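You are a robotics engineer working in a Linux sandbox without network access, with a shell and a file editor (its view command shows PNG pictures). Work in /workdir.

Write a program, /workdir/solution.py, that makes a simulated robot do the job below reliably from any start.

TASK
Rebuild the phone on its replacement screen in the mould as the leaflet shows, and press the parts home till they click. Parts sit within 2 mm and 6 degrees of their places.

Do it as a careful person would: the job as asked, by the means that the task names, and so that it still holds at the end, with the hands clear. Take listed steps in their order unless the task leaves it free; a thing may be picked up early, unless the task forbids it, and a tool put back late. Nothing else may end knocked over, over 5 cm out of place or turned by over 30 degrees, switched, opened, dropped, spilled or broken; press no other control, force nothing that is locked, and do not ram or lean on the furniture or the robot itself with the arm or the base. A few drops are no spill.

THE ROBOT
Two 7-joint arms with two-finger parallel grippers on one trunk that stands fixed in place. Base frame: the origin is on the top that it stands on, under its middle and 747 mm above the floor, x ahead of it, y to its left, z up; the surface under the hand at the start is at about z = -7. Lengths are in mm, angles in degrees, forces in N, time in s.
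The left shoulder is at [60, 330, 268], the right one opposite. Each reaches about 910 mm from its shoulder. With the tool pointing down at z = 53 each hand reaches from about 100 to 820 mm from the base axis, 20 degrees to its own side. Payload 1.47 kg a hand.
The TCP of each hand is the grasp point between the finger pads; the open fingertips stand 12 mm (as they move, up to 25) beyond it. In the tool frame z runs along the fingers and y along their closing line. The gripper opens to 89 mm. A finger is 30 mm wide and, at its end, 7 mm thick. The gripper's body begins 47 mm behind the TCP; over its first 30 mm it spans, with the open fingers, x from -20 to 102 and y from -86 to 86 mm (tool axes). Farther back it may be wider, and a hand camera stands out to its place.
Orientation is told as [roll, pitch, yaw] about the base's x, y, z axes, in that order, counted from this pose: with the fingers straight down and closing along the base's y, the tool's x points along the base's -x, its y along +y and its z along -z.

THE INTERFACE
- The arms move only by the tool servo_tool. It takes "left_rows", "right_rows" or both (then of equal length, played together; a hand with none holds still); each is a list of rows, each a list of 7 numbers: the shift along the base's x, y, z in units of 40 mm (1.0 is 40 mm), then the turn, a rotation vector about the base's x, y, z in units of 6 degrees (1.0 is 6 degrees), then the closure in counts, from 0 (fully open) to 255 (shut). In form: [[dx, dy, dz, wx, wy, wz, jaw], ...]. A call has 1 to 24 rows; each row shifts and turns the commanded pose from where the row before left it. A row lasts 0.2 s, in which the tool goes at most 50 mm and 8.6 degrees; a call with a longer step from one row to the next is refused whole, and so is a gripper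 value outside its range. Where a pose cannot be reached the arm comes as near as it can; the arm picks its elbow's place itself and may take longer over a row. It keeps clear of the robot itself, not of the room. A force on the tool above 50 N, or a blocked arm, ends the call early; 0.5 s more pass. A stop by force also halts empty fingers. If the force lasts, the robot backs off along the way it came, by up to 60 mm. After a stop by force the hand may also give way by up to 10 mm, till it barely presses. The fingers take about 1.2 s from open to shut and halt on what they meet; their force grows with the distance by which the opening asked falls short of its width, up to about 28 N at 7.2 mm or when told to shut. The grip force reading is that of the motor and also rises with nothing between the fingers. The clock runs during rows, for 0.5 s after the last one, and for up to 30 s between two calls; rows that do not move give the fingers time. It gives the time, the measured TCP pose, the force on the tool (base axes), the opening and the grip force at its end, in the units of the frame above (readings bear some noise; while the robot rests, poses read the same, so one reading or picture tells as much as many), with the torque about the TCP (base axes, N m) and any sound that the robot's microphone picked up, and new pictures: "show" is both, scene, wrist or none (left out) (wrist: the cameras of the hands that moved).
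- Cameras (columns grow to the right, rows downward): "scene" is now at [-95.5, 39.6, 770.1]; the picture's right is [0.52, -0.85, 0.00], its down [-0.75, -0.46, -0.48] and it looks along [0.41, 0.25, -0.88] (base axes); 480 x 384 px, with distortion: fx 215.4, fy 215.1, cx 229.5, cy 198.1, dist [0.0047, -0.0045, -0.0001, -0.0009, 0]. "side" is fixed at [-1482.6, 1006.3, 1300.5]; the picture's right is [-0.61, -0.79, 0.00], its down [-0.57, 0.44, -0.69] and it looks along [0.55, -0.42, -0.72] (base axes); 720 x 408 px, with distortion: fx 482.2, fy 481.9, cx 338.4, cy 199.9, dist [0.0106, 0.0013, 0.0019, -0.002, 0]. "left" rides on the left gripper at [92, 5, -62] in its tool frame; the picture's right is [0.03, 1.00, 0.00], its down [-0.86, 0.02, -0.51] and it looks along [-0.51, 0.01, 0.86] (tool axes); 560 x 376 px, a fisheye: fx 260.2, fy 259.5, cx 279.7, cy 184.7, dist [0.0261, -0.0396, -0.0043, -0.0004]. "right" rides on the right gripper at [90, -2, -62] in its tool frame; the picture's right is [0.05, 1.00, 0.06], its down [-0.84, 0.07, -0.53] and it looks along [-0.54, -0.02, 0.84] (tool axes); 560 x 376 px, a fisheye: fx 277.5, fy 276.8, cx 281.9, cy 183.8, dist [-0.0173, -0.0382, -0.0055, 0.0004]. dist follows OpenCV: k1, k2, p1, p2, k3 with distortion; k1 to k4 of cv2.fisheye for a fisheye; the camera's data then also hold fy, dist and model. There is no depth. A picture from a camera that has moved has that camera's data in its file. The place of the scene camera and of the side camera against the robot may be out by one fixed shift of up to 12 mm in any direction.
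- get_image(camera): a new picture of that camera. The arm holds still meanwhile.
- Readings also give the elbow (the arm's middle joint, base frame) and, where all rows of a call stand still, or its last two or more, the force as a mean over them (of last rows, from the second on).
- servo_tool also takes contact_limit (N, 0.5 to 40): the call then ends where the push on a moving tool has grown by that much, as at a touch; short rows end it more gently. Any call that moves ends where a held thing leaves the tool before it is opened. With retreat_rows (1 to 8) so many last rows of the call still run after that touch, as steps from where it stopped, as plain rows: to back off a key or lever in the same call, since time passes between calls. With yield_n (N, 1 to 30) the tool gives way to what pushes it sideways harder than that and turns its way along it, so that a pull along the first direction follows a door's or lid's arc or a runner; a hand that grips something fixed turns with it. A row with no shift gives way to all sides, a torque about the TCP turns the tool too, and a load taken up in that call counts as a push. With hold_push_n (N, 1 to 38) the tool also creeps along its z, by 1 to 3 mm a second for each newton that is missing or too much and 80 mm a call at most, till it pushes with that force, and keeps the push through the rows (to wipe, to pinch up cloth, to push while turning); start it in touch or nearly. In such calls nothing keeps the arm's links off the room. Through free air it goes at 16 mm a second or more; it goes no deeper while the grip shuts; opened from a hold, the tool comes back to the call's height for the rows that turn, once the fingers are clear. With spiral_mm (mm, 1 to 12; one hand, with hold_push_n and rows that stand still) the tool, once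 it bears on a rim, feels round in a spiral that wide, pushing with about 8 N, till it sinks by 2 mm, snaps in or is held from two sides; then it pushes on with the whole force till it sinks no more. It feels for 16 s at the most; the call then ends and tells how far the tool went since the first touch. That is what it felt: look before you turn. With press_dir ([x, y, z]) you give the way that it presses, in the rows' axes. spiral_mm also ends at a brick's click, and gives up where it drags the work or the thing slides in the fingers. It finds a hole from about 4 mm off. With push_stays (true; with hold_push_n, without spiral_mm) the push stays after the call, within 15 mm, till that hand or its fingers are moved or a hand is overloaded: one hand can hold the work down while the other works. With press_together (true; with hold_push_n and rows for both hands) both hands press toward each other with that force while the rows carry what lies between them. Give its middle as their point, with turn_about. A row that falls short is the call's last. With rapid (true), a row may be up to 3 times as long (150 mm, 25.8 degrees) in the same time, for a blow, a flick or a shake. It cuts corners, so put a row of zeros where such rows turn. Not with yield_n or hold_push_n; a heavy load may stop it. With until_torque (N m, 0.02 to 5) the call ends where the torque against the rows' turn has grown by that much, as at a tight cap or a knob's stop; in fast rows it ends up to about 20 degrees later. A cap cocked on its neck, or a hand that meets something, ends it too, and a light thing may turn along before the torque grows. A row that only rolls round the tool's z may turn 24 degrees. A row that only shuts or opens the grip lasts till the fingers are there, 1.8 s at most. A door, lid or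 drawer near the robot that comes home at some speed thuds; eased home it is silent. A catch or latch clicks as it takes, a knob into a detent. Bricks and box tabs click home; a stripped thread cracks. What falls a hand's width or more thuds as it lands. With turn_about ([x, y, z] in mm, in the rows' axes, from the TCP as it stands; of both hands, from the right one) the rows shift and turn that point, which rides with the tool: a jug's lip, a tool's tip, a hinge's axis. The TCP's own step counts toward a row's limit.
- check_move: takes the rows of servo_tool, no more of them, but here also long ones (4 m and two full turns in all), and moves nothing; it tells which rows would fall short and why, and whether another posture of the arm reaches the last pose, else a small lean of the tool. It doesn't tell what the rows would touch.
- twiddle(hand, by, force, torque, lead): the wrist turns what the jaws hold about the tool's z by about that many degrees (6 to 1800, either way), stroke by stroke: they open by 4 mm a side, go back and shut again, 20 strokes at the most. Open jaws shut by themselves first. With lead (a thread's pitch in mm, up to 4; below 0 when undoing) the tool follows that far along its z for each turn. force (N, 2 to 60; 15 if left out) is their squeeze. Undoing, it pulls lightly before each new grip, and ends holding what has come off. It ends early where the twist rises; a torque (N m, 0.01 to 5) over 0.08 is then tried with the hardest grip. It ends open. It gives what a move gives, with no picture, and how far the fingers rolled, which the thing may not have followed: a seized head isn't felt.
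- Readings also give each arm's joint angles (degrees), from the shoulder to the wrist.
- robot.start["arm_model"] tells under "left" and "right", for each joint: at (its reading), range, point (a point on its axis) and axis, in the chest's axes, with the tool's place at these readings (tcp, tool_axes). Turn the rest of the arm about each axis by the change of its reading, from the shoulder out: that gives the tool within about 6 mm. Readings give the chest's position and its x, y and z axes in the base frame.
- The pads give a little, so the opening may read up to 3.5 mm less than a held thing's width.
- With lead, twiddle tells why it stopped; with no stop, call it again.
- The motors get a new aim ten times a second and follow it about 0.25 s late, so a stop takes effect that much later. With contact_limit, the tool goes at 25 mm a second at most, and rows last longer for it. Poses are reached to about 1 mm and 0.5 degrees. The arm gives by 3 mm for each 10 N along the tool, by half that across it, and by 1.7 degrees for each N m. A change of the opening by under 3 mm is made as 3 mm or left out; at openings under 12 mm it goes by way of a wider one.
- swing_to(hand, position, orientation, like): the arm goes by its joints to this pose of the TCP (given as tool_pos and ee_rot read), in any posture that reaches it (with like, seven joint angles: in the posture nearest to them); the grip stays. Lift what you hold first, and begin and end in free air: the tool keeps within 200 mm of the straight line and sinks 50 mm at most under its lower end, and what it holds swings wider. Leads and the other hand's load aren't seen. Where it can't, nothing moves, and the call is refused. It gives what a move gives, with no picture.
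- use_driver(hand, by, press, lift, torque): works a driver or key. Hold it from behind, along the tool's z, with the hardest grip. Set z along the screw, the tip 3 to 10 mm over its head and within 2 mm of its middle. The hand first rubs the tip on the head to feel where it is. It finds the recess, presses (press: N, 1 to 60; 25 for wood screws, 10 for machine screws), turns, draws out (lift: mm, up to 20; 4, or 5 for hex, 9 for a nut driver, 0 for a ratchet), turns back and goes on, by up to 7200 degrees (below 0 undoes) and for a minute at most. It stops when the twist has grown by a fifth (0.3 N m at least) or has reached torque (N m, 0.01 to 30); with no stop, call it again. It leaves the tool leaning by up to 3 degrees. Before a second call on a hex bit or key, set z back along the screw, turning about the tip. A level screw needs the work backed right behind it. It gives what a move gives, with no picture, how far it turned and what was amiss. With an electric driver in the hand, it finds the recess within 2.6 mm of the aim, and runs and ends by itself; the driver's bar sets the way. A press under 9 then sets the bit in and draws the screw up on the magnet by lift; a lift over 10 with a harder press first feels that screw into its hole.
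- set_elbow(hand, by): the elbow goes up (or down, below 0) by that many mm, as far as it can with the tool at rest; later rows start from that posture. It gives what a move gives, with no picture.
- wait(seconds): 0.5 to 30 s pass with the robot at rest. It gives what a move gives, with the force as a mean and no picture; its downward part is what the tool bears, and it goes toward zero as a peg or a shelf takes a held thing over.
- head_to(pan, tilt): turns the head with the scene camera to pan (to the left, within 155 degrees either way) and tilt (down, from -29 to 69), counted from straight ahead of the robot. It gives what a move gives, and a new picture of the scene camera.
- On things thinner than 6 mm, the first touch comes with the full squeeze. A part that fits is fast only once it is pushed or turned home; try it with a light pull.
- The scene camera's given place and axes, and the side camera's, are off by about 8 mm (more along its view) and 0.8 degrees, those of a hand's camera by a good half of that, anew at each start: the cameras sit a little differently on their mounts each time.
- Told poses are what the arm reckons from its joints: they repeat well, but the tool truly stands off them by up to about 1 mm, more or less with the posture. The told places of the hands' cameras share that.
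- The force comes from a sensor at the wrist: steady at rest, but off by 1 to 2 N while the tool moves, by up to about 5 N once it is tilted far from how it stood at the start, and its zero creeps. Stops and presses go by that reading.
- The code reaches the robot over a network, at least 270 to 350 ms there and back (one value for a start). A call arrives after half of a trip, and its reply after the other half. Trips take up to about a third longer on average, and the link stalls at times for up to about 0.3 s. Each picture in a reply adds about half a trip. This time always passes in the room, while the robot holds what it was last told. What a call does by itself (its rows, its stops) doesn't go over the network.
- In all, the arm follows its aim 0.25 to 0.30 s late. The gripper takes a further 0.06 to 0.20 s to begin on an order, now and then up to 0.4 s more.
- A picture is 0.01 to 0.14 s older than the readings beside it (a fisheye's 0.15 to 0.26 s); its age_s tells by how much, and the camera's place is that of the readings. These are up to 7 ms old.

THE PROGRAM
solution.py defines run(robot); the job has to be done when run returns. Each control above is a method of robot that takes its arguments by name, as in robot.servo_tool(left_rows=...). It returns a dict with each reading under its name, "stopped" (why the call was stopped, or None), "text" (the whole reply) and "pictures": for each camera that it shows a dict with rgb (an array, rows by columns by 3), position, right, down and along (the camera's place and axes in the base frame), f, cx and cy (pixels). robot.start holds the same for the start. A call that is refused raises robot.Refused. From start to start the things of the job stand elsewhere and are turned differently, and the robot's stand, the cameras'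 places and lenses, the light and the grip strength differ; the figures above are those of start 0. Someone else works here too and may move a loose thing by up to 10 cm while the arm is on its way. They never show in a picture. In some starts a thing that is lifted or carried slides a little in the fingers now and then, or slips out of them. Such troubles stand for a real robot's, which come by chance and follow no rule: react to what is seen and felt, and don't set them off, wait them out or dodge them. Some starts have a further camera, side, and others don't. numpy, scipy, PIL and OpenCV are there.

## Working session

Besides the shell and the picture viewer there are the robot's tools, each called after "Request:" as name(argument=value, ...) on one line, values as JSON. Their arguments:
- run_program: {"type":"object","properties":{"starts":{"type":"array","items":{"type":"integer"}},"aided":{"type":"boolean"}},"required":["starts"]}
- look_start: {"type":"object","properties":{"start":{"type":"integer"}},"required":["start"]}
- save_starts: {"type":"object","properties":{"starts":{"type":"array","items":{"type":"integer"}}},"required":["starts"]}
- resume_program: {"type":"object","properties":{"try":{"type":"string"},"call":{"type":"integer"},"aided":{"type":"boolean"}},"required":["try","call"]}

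Start 0 reads:
clock: 0.0
left_tool_pos: [322.9, 471.6, 258.4]
left_ee_rot: [-0.1, 0.0, 0.0]
left_force: [0.0, 0.0, 0.0]
left_ft_torque: [0.0, 0.0, 0.0]
left_gripper_width: 88.8
left_finger_force: 0.1
left_joint angles: [-54.7, -38.3, 21.1, 143.0, 13.5, 73.9, 138.3]
left_elbow: [-7.0, 202.1, 527.8]
right_tool_pos: [459.4, 57.0, 255.4]
right_ee_rot: [0.0, 0.0, 0.0]
right_force: [0.0, 0.0, 0.0]
right_ft_torque: [0.0, 0.0, 0.0]
right_gripper_width: 88.8
right_finger_force: 0.0
right_joint angles: [40.0, 15.9, 4.7, 92.3, -1.4, 71.8, -135.0]
right_elbow: [157.1, -243.2, 535.9]
chest position: [0.1, -0.1, 268.1]
chest axes: [[1.0, 0.0, 0.0], [0.0, 1.0, 0.0], [0.0, 0.0, 1.0]]
head pan, tilt: [31.6, 61.5]
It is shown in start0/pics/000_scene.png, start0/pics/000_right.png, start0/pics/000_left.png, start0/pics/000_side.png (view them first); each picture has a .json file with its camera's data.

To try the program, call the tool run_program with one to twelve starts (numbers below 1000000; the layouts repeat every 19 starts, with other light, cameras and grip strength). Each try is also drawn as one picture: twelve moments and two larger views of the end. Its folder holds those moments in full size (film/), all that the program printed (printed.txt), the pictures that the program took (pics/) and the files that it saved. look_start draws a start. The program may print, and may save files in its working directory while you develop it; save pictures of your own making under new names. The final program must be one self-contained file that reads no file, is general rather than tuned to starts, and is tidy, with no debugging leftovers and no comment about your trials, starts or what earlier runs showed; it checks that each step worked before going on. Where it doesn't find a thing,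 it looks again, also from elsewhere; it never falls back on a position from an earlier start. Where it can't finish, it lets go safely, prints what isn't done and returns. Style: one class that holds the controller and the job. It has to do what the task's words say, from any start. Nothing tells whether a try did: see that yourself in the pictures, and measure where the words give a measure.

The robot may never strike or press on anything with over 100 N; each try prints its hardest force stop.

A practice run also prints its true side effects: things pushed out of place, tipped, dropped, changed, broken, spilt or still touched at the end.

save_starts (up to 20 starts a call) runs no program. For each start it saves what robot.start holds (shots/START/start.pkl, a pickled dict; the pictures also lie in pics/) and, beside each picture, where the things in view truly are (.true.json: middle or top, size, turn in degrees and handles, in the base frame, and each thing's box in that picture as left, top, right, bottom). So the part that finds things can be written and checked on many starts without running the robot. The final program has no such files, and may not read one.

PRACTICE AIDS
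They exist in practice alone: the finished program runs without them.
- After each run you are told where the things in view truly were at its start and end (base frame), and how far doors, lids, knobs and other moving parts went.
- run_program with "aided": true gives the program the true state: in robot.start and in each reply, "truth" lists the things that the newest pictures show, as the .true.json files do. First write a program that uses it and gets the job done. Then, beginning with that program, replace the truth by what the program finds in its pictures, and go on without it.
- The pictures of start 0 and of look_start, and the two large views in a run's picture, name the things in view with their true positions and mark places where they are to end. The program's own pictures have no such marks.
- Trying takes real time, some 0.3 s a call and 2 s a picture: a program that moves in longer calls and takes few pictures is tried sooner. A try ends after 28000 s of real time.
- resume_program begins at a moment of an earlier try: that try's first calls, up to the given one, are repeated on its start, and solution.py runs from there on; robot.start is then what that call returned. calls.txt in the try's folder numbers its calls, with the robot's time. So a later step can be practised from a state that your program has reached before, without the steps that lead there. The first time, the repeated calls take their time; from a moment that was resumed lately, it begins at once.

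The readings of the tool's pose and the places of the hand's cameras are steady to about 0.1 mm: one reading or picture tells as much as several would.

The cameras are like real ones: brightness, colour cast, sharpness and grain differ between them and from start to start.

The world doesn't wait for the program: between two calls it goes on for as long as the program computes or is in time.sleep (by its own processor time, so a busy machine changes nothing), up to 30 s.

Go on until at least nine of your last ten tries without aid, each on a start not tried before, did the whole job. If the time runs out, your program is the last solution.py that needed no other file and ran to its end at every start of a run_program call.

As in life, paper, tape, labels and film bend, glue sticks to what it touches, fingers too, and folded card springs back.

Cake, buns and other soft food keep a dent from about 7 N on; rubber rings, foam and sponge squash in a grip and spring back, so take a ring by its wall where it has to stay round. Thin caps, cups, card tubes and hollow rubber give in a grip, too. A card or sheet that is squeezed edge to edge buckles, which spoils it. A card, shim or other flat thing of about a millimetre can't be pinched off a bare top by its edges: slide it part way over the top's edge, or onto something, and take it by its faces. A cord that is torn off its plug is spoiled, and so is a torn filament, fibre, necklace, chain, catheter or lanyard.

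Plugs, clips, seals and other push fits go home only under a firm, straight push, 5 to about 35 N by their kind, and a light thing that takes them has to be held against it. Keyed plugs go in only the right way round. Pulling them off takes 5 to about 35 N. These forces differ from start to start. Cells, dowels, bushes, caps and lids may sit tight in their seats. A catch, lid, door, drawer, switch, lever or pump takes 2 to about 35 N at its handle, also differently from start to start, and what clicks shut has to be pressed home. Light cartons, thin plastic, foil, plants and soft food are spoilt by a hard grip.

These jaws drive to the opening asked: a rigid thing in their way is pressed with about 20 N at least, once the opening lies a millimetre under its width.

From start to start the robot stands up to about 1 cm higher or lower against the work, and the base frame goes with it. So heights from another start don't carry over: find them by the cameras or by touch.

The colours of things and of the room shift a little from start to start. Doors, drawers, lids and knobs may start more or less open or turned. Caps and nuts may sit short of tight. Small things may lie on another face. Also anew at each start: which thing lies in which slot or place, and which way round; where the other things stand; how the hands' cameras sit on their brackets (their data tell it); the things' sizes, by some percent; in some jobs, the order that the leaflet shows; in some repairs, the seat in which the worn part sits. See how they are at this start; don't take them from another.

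```bash
cd /workdir; ls -laR . | head -60; cat start0/pics/*.json; nproc; free -g; python3 -V; pip list 2>/dev/null
```

```text
.:
total 16
drwxr-xr-x  4 agent agent 4096 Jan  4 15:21 .
drwxr-xr-x 22 root  root  4096 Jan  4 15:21 ..
drwxr-xr-x  2 agent agent 4096 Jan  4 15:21 pics
drwxr-xr-x  3 agent agent 4096 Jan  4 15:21 start0

./pics:
total 8
drwxr-xr-x 2 agent agent 4096 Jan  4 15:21 .
drwxr-xr-x 4 agent agent 4096 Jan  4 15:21 ..

./start0:
total 12
drwxr-xr-x 3 agent agent 4096 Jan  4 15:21 .
drwxr-xr-x 4 agent agent 4096 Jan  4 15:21 ..
drwxr-xr-x 2 agent agent 4096 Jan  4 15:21 pics

./start0/pics:
total 1384
drwxr-xr-x 2 agent agent   4096 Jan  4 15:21 .
drwxr-xr-x 3 agent agent   4096 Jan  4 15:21 ..
-rw-r--r-- 1 agent agent    274 Jan  1  1970 000_left.json
-rw-r--r-- 1 agent agent 303738 Jan  1  1970 000_left.png
-rw-r--r-- 1 agent agent    274 Jan  1  1970 000_right.json
-rw-r--r-- 1 agent agent 301355 Jan  1  1970 000_right.png
-rw-r--r-- 1 agent agent    271 Jan  1  1970 000_scene.json
-rw-r--r-- 1 agent agent 290248 Jan  1  1970 000_scene.png
-rw-r--r-- 1 agent agent    276 Jan  1  1970 000_side.json
-rw-r--r-- 1 agent agent 489234 Jan  1  1970 000_side.png
{"position": [229.2, 476.4, 319.3], "right": [-0.0277, 0.9996, -0.0038], "down": [0.8611, 0.0258, 0.5078], "along": [0.5076, 0.0108, -0.8615], "f": 260.2, "cx": 279.7, "cy": 184.7, "fy": 259.5, "dist": [0.0261, -0.0396, -0.0043, -0.0004], "model": "fisheye", "age_s": 0.245}{"position": [368.9, 56.8, 317.2], "right": [-0.0484, 0.9971, -0.0581], "down": [0.8418, 0.0721, 0.5349], "along": [0.5376, -0.0231, -0.8428], "f": 277.5, "cx": 281.9, "cy": 183.8, "fy": 276.8, "dist": [-0.0173, -0.0382, -0.0055, 0.0004], "model": "fisheye", "age_s": 0.209}{"position": [-95.5, 39.6, 770.1], "right": [0.5235, -0.852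, 0.0], "down": [-0.7486, -0.4599, -0.4776], "along": [0.4069, 0.25, -0.8786], "f": 215.4, "cx": 229.5, "cy": 198.1, "fy": 215.1, "dist": [0.0047, -0.0045, -0.0001, -0.0009, 0], "model": "radial", "age_s": 0.047}{"position": [-1482.6, 1006.3, 1300.5], "right": [-0.6072, -0.7945, 0.0], "down": [-0.5743, 0.4389, -0.6911], "along": [0.5491, -0.4196, -0.7228], "f": 482.2, "cx": 338.4, "cy": 199.9, "fy": 481.9, "dist": [0.0106, 0.0013, 0.0019, -0.002, 0], "model": "radial", "age_s": 0.04}2
               total        used        free      shared  buff/cache   available
Mem:               3           0           3           0           0           3
Swap:              0           0           0
Python 3.13.15
```

View /workdir/start0/pics/000_scene.png

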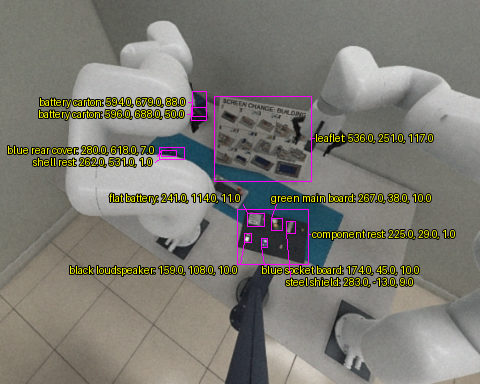

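View /workdir/start0/pics/000_right.png

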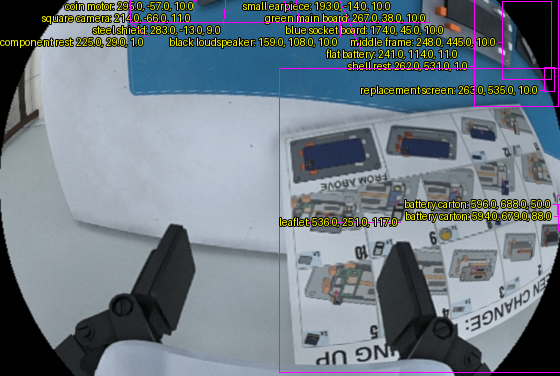

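View /workdir/start0/pics/000_left.png

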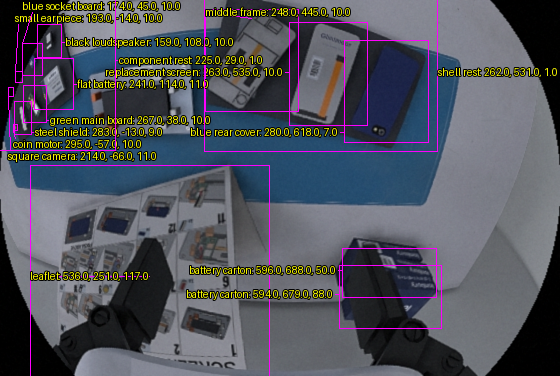

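View /workdir/start0/pics/000_side.png

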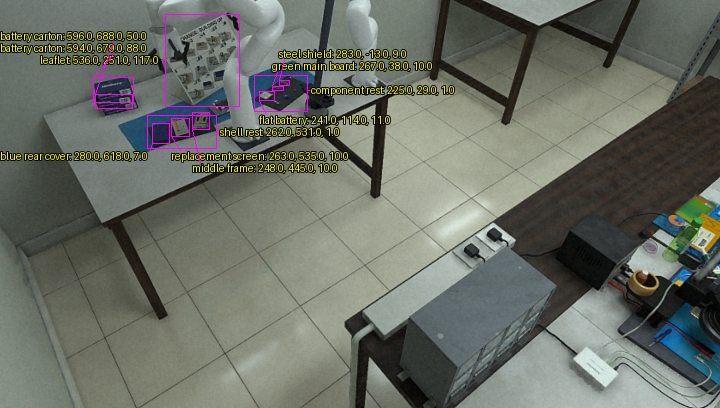

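Request:
save_starts(starts=[0,1,2,3,4,5,6,7,8,9,10,11,12,13,14,15,16,17,18])

```text
shots/0: start.pkl, pics/000_scene.true.json, pics/000_right.true.json, pics/000_left.true.json, pics/000_side.true.json
shots/1: start.pkl, pics/000_scene.true.json, pics/000_right.true.json, pics/000_left.true.json, pics/000_side.true.json
shots/2: start.pkl, pics/000_scene.true.json, pics/000_right.true.json, pics/000_left.true.json, pics/000_side.true.json
shots/3: start.pkl, pics/000_scene.true.json, pics/000_right.true.json, pics/000_left.true.json, pics/000_side.true.json
shots/4: start.pkl, pics/000_scene.true.json, pics/000_right.true.json, pics/000_left.true.json, pics/000_side.true.json
shots/5: start.pkl, pics/000_scene.true.json, pics/000_right.true.json, pics/000_left.true.json, pics/000_side.true.json
shots/6: start.pkl, pics/000_scene.true.json, pics/000_right.true.json, pics/000_left.true.json, pics/000_side.true.json
shots/7: start.pkl, pics/000_scene.true.json, pics/000_right.true.json, pics/000_left.true.json, pics/000_side.true.json
shots/8: start.pkl, pics/000_scene.true.json, pics/000_right.true.json, pics/000_left.true.json, pics/000_side.true.json
shots/9: start.pkl, pics/000_scene.true.json, pics/000_right.true.json, pics/000_left.true.json, pics/000_side.true.json
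shots/10: start.pkl, pics/000_scene.true.json, pics/000_right.true.json, pics/000_left.true.json, pics/000_side.true.json
shots/11: start.pkl, pics/000_scene.true.json, pics/000_right.true.json, pics/000_left.true.json, pics/000_side.true.json
shots/12: start.pkl, pics/000_scene.true.json, pics/000_right.true.json, pics/000_left.true.json, pics/000_side.true.json
shots/13: start.pkl, pics/000_scene.true.json, pics/000_right.true.json, pics/000_left.true.json, pics/000_side.true.json
shots/14: start.pkl, pics/000_scene.true.json, pics/000_right.true.json, pics/000_left.true.json, pics/000_side.true.json
shots/15: start.pkl, pics/000_scene.true.json, pics/000_right.true.json, pics/000_left.true.json, pics/000_side.true.json
shots/16: start.pkl, pics/000_scene.true.json, pics/000_right.true.json, pics/000_left.true.json, pics/000_side.true.json
shots/17: start.pkl, pics/000_scene.true.json, pics/000_right.true.json, pics/000_left.true.json, pics/000_side.true.json
shots/18: start.pkl, pics/000_scene.true.json, pics/000_right.true.json, pics/000_left.true.json, pics/000_side.true.json
```

```bash
cd /workdir; ls -R shots | head -40; python3 -c "import cv2, scipy, numpy; print(cv2.__version__, scipy.__version__, numpy.__version__)"; python3 -c "import matplotlib; print(matplotlib.__version__)"; python3 -c "import torch"; python3 -c "import sklearn"; python3 -c "import numba"; which gcc g++
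```

```text
shots:
0
1
10
11
12
13
14
15
16
17
18
2
3
4
5
6
7
8
9

shots/0:
pics
start.pkl

shots/0/pics:
000_left.json
000_left.png
000_left.true.json
000_right.json
000_right.png
000_right.true.json
000_scene.json
000_scene.png
000_scene.true.json
000_side.json
000_side.png
000_side.true.json

shots/1:
4.12.0 1.16.1 2.3.5Traceback (most recent call last):
  File "<string>", line 1, in <module>
    import matplotlib; print(matplotlib.__version__)
    ^^^^^^^^^^^^^^^^^
ModuleNotFoundError: No module named 'matplotlib'
Traceback (most recent call last):
  File "<string>", line 1, in <module>
    import torch
ModuleNotFoundError: No module named 'torch'
Traceback (most recent call last):
  File "<string>", line 1, in <module>
    import sklearn
ModuleNotFoundError: No module named 'sklearn'
Traceback (most recent call last):
  File "<string>", line 1, in <module>
    import numba
ModuleNotFoundError: No module named 'numba'
which: no gcc in (/usr/local/sbin:/usr/local/bin:/usr/sbin:/usr/bin:/sbin:/bin)
which: no g++ in (/usr/local/sbin:/usr/local/bin:/usr/sbin:/usr/bin:/sbin:/bin)
```

```bash
cd /workdir; cat shots/0/pics/000_left.true.json; echo; cat shots/0/pics/000_scene.true.json; echo; python3 -c "
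import pickle
d=pickle.load(open('shots/0/start.pkl','rb'))
for k,v in d.items():
    if k!='pictures': print(k,':',v)
for k,v in d['pictures'].items(): print(k,{a:(b if a!='rgb' else b.shape) for a,b in v.items()})
"
```

```text
{"time_s": 0.0, "things": [{"name": "replacement screen", "centre": [263.0, 535.0, 10.0], "size": [119.0, 57.0, 2.0], "yaw": 166.0, "tilt": 0, "foot_top_z": [9.0, 11.0], "box": [289, 22, 367, 125]}, {"name": "small earpiece", "centre": [193.0, -14.0, 10.0], "size": [7.0, 13.0, 3.0], "yaw": 91.0, "tilt": 0, "foot_top_z": [9.0, 12.0], "box": [15, 71, 22, 82]}, {"name": "coin motor", "centre": [295.0, -57.0, 10.0], "size": [10.0, 10.0, 3.0], "yaw": 88.0, "tilt": 0, "foot_top_z": [9.0, 12.0], "box": [13, 124, 17, 130]}, {"name": "middle frame", "centre": [248.0, 445.0, 10.0], "size": [119.0, 57.0, 3.0], "yaw": 145.0, "tilt": 0, "foot_top_z": [9.0, 12.0], "box": [205, 9, 298, 111]}, {"name": "green main board", "centre": [267.0, 38.0, 10.0], "size": [31.0, 51.0, 2.0], "yaw": -52.0, "tilt": 0, "foot_top_z": [9.0, 11.0], "box": [23, 85, 46, 122]}, {"name": "square camera", "centre": [214.0, -66.0, 11.0], "size": [11.0, 11.0, 5.0], "yaw": -93.0, "tilt": 0, "foot_top_z": [9.0, 14.0], "box": [8, 87, 13, 96]}, {"name": "blue socket board", "centre": [174.0, 45.0, 10.0], "size": [17.0, 35.0, 2.0], "yaw": 126.0, "tilt": 0, "foot_top_z": [9.0, 11.0], "box": [22, 43, 42, 75]}, {"name": "black loudspeaker", "centre": [159.0, 108.0, 10.0], "size": [17.0, 33.0, 3.0], "yaw": 101.0, "tilt": 0, "foot_top_z": [9.0, 11.0], "box": [37, 24, 61, 57]}, {"name": "flat battery", "centre": [241.0, 114.0, 11.0], "size": [58.0, 46.0, 4.0], "yaw": -73.0, "tilt": 0, "foot_top_z": [9.0, 13.0], "box": [34, 58, 73, 109]}, {"name": "steel shield", "centre": [283.0, -13.0, 9.0], "size":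 [18.0, 50.0, 2.0], "yaw": -84.0, "tilt": 0, "foot_top_z": [9.0, 10.0], "box": [14, 101, 31, 134]}, {"name": "blue rear cover", "centre": [280.0, 618.0, 7.0], "size": [119.0, 57.0, 4.0], "yaw": -17.0, "tilt": 0, "foot_top_z": [5.0, 10.0], "box": [344, 40, 428, 142]}, {"name": "shell rest", "centre": [262.0, 531.0, 1.0], "size": [267.0, 146.0, 16.0], "yaw": -102.0, "tilt": 0, "foot_top_z": [-7.0, 9.0], "box": [204, -3, 437, 151]}, {"name": "leaflet", "centre": [536.0, 251.0, 117.0], "size": [392.0, 180.0, 248.0], "yaw": -73.0, "tilt": 0, "foot_top_z": [-7.0, 241.0], "box": [30, 165, 269, 393]}, {"name": "component rest", "centre": [225.0, 29.0, 1.0], "size": [248.0, 161.0, 16.0], "yaw": -73.0, "tilt": 0, "foot_top_z": [-7.0, 9.0], "box": [-1, -15, 115, 150]}, {"name": "battery carton", "centre": [594.0, 679.0, 88.0], "size": [144.0, 94.0, 38.0], "yaw": -103.0, "tilt": 0, "foot_top_z": [69.0, 107.0], "box": [339, 265, 441, 328]}, {"name": "battery carton", "centre": [596.0, 688.0, 50.0], "size": [144.0, 94.0, 38.0], "yaw": -109.0, "tilt": 0, "foot_top_z": [31.0, 69.0], "box": [342, 248, 436, 297]}]}
{"time_s": 0.0, "things": [{"name": "replacement screen", "centre": [263.0, 535.0, 10.0], "size": [119.0, 57.0, 2.0], "yaw": 166.0, "tilt": 0, "foot_top_z": [9.0, 11.0]}, {"name": "small earpiece", "centre": [193.0, -14.0, 10.0], "size": [7.0, 13.0, 3.0], "yaw": 91.0, "tilt": 0, "foot_top_z": [9.0, 12.0]}, {"name": "coin motor", "centre": [295.0, -57.0, 10.0], "size": [10.0, 10.0, 3.0], "yaw": 88.0, "tilt": 0, "foot_top_z": [9.0, 12.0]}, {"name": "middle frame", "centre": [248.0, 445.0, 10.0], "size": [119.0, 57.0, 3.0], "yaw": 145.0, "tilt": 0, "foot_top_z": [9.0, 12.0]}, {"name": "green main board", "centre": [267.0, 38.0, 10.0], "size": [31.0, 51.0, 2.0], "yaw": -52.0, "tilt":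 0, "foot_top_z": [9.0, 11.0], "box": [271, 218, 282, 230]}, {"name": "square camera", "centre": [214.0, -66.0, 11.0], "size": [11.0, 11.0, 5.0], "yaw": -93.0, "tilt": 0, "foot_top_z": [9.0, 14.0]}, {"name": "blue socket board", "centre": [174.0, 45.0, 10.0], "size": [17.0, 35.0, 2.0], "yaw": 126.0, "tilt": 0, "foot_top_z": [9.0, 11.0], "box": [261, 238, 267, 247]}, {"name": "black loudspeaker", "centre": [159.0, 108.0, 10.0], "size": [17.0, 33.0, 3.0], "yaw": 101.0, "tilt": 0, "foot_top_z": [9.0, 11.0], "box": [244, 233, 251, 242]}, {"name": "flat battery", "centre": [241.0, 114.0, 11.0], "size": [58.0, 46.0, 4.0], "yaw": -73.0, "tilt": 0, "foot_top_z": [9.0, 13.0], "box": [247, 213, 264, 226]}, {"name": "steel shield", "centre": [283.0, -13.0, 9.0], "size": [18.0, 50.0, 2.0], "yaw": -84.0, "tilt": 0, "foot_top_z": [9.0, 10.0], "box": [286, 221, 295, 233]}, {"name": "blue rear cover", "centre": [280.0, 618.0, 7.0], "size": [119.0, 57.0, 4.0], "yaw": -17.0, "tilt": 0, "foot_top_z": [5.0, 10.0], "box": [161, 150, 176, 156]}, {"name": "shell rest", "centre": [262.0, 531.0, 1.0], "size": [267.0, 146.0, 16.0], "yaw": -102.0, "tilt": 0, "foot_top_z": [-7.0, 9.0], "box": [159, 147, 184, 159]}, {"name": "leaflet", "centre": [536.0, 251.0, 117.0], "size": [392.0, 180.0, 248.0], "yaw": -73.0, "tilt": 0, "foot_top_z": [-7.0, 241.0], "box": [214, 96, 311, 181]}, {"name": "component rest", "centre": [225.0, 29.0, 1.0], "size": [248.0, 161.0, 16.0], "yaw": -73.0, "tilt": 0, "foot_top_z": [-7.0, 9.0], "box": [237, 209, 308, 264]}, {"name": "battery carton", "centre": [594.0, 679.0, 88.0], "size": [144.0, 94.0, 38.0], "yaw": -103.0, "tilt": 0, "foot_top_z": [69.0, 107.0], "box": [192, 91, 206, 116]}, {"name": "battery carton", "centre": [596.0, 688.0, 50.0], "size": [144.0, 94.0, 38.0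], "yaw": -109.0, "tilt": 0, "foot_top_z": [31.0, 69.0], "box": [191, 107, 206, 120]}]}
stopped : None
text : clock: 0.0
left_tool_pos: [322.9, 471.6, 258.4]
left_ee_rot: [-0.1, 0.0, 0.0]
left_force: [0.0, 0.0, 0.0]
left_ft_torque: [0.0, 0.0, 0.0]
left_gripper_width: 88.8
left_finger_force: 0.1
left_joint angles: [-54.7, -38.3, 21.1, 143.0, 13.5, 73.9, 138.3]
left_elbow: [-7.0, 202.1, 527.8]
right_tool_pos: [459.4, 57.0, 255.4]
right_ee_rot: [0.0, 0.0, 0.0]
right_force: [0.0, 0.0, 0.0]
right_ft_torque: [0.0, 0.0, 0.0]
right_gripper_width: 88.8
right_finger_force: 0.0
right_joint angles: [40.0, 15.9, 4.7, 92.3, -1.4, 71.8, -135.0]
right_elbow: [157.1, -243.2, 535.9]
chest position: [0.1, -0.1, 268.1]
chest axes: [[1.0, 0.0, 0.0], [0.0, 1.0, 0.0], [0.0, 0.0, 1.0]]
head pan, tilt: [31.6, 61.5]
clock : 0.0
left_tool_pos : [322.9, 471.6, 258.4]
left_ee_rot : [-0.1, 0.0, 0.0]
left_force : [0.0, 0.0, 0.0]
left_ft_torque : [0.0, 0.0, 0.0]
left_gripper_width : 88.8
left_finger_force : 0.1
left_joint angles : [-54.7, -38.3, 21.1, 143.0, 13.5, 73.9, 138.3]
left_elbow : [-7.0, 202.1, 527.8]
right_tool_pos : [459.4, 57.0, 255.4]
right_ee_rot : [0.0, 0.0, 0.0]
right_force : [0.0, 0.0, 0.0]
right_ft_torque : [0.0, 0.0, 0.0]
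right_gripper_width : 88.8
right_finger_force : 0.0
right_joint angles : [40.0, 15.9, 4.7, 92.3, -1.4, 71.8, -135.0]
right_elbow : [157.1, -243.2, 535.9]
chest position : [0.1, -0.1, 268.1]
chest axes : [[1.0, 0.0, 0.0], [0.0, 1.0, 0.0], [0.0, 0.0, 1.0]]
head pan, tilt : [31.6, 61.5]
arm_model : {'left': {'at': [-54.73, -38.3, 21.13, 142.99, 13.5, 73.89, 138.31], 'range': [[-175.0, 175.0], [-116.0, 118.0], [-175.0, 175.0], [-3.0, 181.0], [-175.0, 175.0], [-95.0, 178.0], [-175.0, 175.0]], 'point': [[60.0, 330.0, 0.0], [60.0, 330.0, 0.0], [-44.9, 181.7, 230.0], [-7.2, 202.2, 260.3], [266.1, 421.4, 237.3], [266.1, 421.4, 237.3], [322.9, 471.8, 140.2]], 'axis': [[0.0, 0.0, -1.0], [-0.8165, 0.5774, 0.0], [0.3579, 0.5061, -0.7847], [-0.5983, 0.7695, 0.2234], [-0.7173, -0.6386, 0.2786], [-0.6651, 0.7468, -0.0007], [0.0004, 0.0013, 1.0]], 'slides': [False, False, False, False, False, False, False], 'tcp': [322.8, 471.6, -9.6], 'tool_axes': [[-1.0, 0.0, 0.0004], [0.0, 1.0, -0.0013], [-0.0004, -0.0013, -1.0]]}, 'right': {'at': [40.03, 15.88, 4.73, 92.35, -1.38, 71.84, -134.98], 'range': [[-175.0, 175.0], [-116.0, 118.0], [-175.0, 175.0], [-3.0, 181.0], [-175.0, 175.0], [-95.0, 178.0], [-175.0, 175.0]], 'point': [[60.0, -330.0, 0.0], [60.0, -330.0, 0.0], [121.4, -278.4, 281.9], [157.1, -242.8, 267.5], [405.6, 3.2, 234.4], [405.6, 3.2, 234.4], [459.3, 56.9, 137.4]], 'axis': [[0.0, 0.0, 1.0], [-0.6432, 0.7657, 0.0], [0.2095, 0.176, 0.9618], [-0.7017, 0.7121, 0.0226], [0.6718, 0.6719, -0.3118], [-0.7073, 0.707, -0.0004], [0.0001, -0.0004, -1.0]], 'slides': [False, False, False, False, False, False, False], 'tcp': [459.4, 56.8, -12.4], 'tool_axes': [[-1.0, 0.0002, -0.0001], [0.0002, 1.0, -0.0004], [0.0001, -0.0004, -1.0]]}}
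scene {'position': array([-95.5,  39.6, 770.1]), 'right': array([ 0.5235, -0.852 ,  0.    ]), 'down': array([-0.7486, -0.4599, -0.4776]), 'along': array([ 0.4069,  0.25  , -0.8786]), 'f': 215.4, 'cx': 229.5, 'cy': 198.1, 'fy': 215.1, 'dist': array([ 0.0047, -0.0045, -0.0001, -0.0009,  0.    ]), 'model': 'radial', 'age_s': 0.047, 'rgb': (384, 480, 3)}
right {'position': array([368.9,  56.8, 317.2]), 'right': array([-0.0484,  0.9971, -0.0581]), 'down': array([0.8418, 0.0721, 0.5349]), 'along': array([ 0.5376, -0.0231, -0.8428]), 'f': 277.5, 'cx': 281.9, 'cy': 183.8, 'fy': 276.8, 'dist': array([-0.0173, -0.0382, -0.0055,  0.0004]), 'model': 'fisheye', 'age_s': 0.209, 'rgb': (376, 560, 3)}
left {'position': array([229.2, 476.4, 319.3]), 'right': array([-0.0277,  0.9996, -0.0038]), 'down': array([0.8611, 0.0258, 0.5078]), 'along': array([ 0.5076,  0.0108, -0.8615]), 'f': 260.2, 'cx': 279.7, 'cy': 184.7, 'fy': 259.5, 'dist': array([ 0.0261, -0.0396, -0.0043, -0.0004]), 'model': 'fisheye', 'age_s': 0.245, 'rgb': (376, 560, 3)}
side {'position': array([-1482.6,  1006.3,  1300.5]), 'right': array([-0.6072, -0.7945,  0.    ]), 'down': array([-0.5743,  0.4389, -0.6911]), 'along': array([ 0.5491, -0.4196, -0.7228]), 'f': 482.2, 'cx': 338.4, 'cy': 199.9, 'fy': 481.9, 'dist': array([ 0.0106,  0.0013,  0.0019, -0.002 ,  0.    ]), 'model': 'radial', 'age_s': 0.04, 'rgb': (408, 720, 3)}
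```

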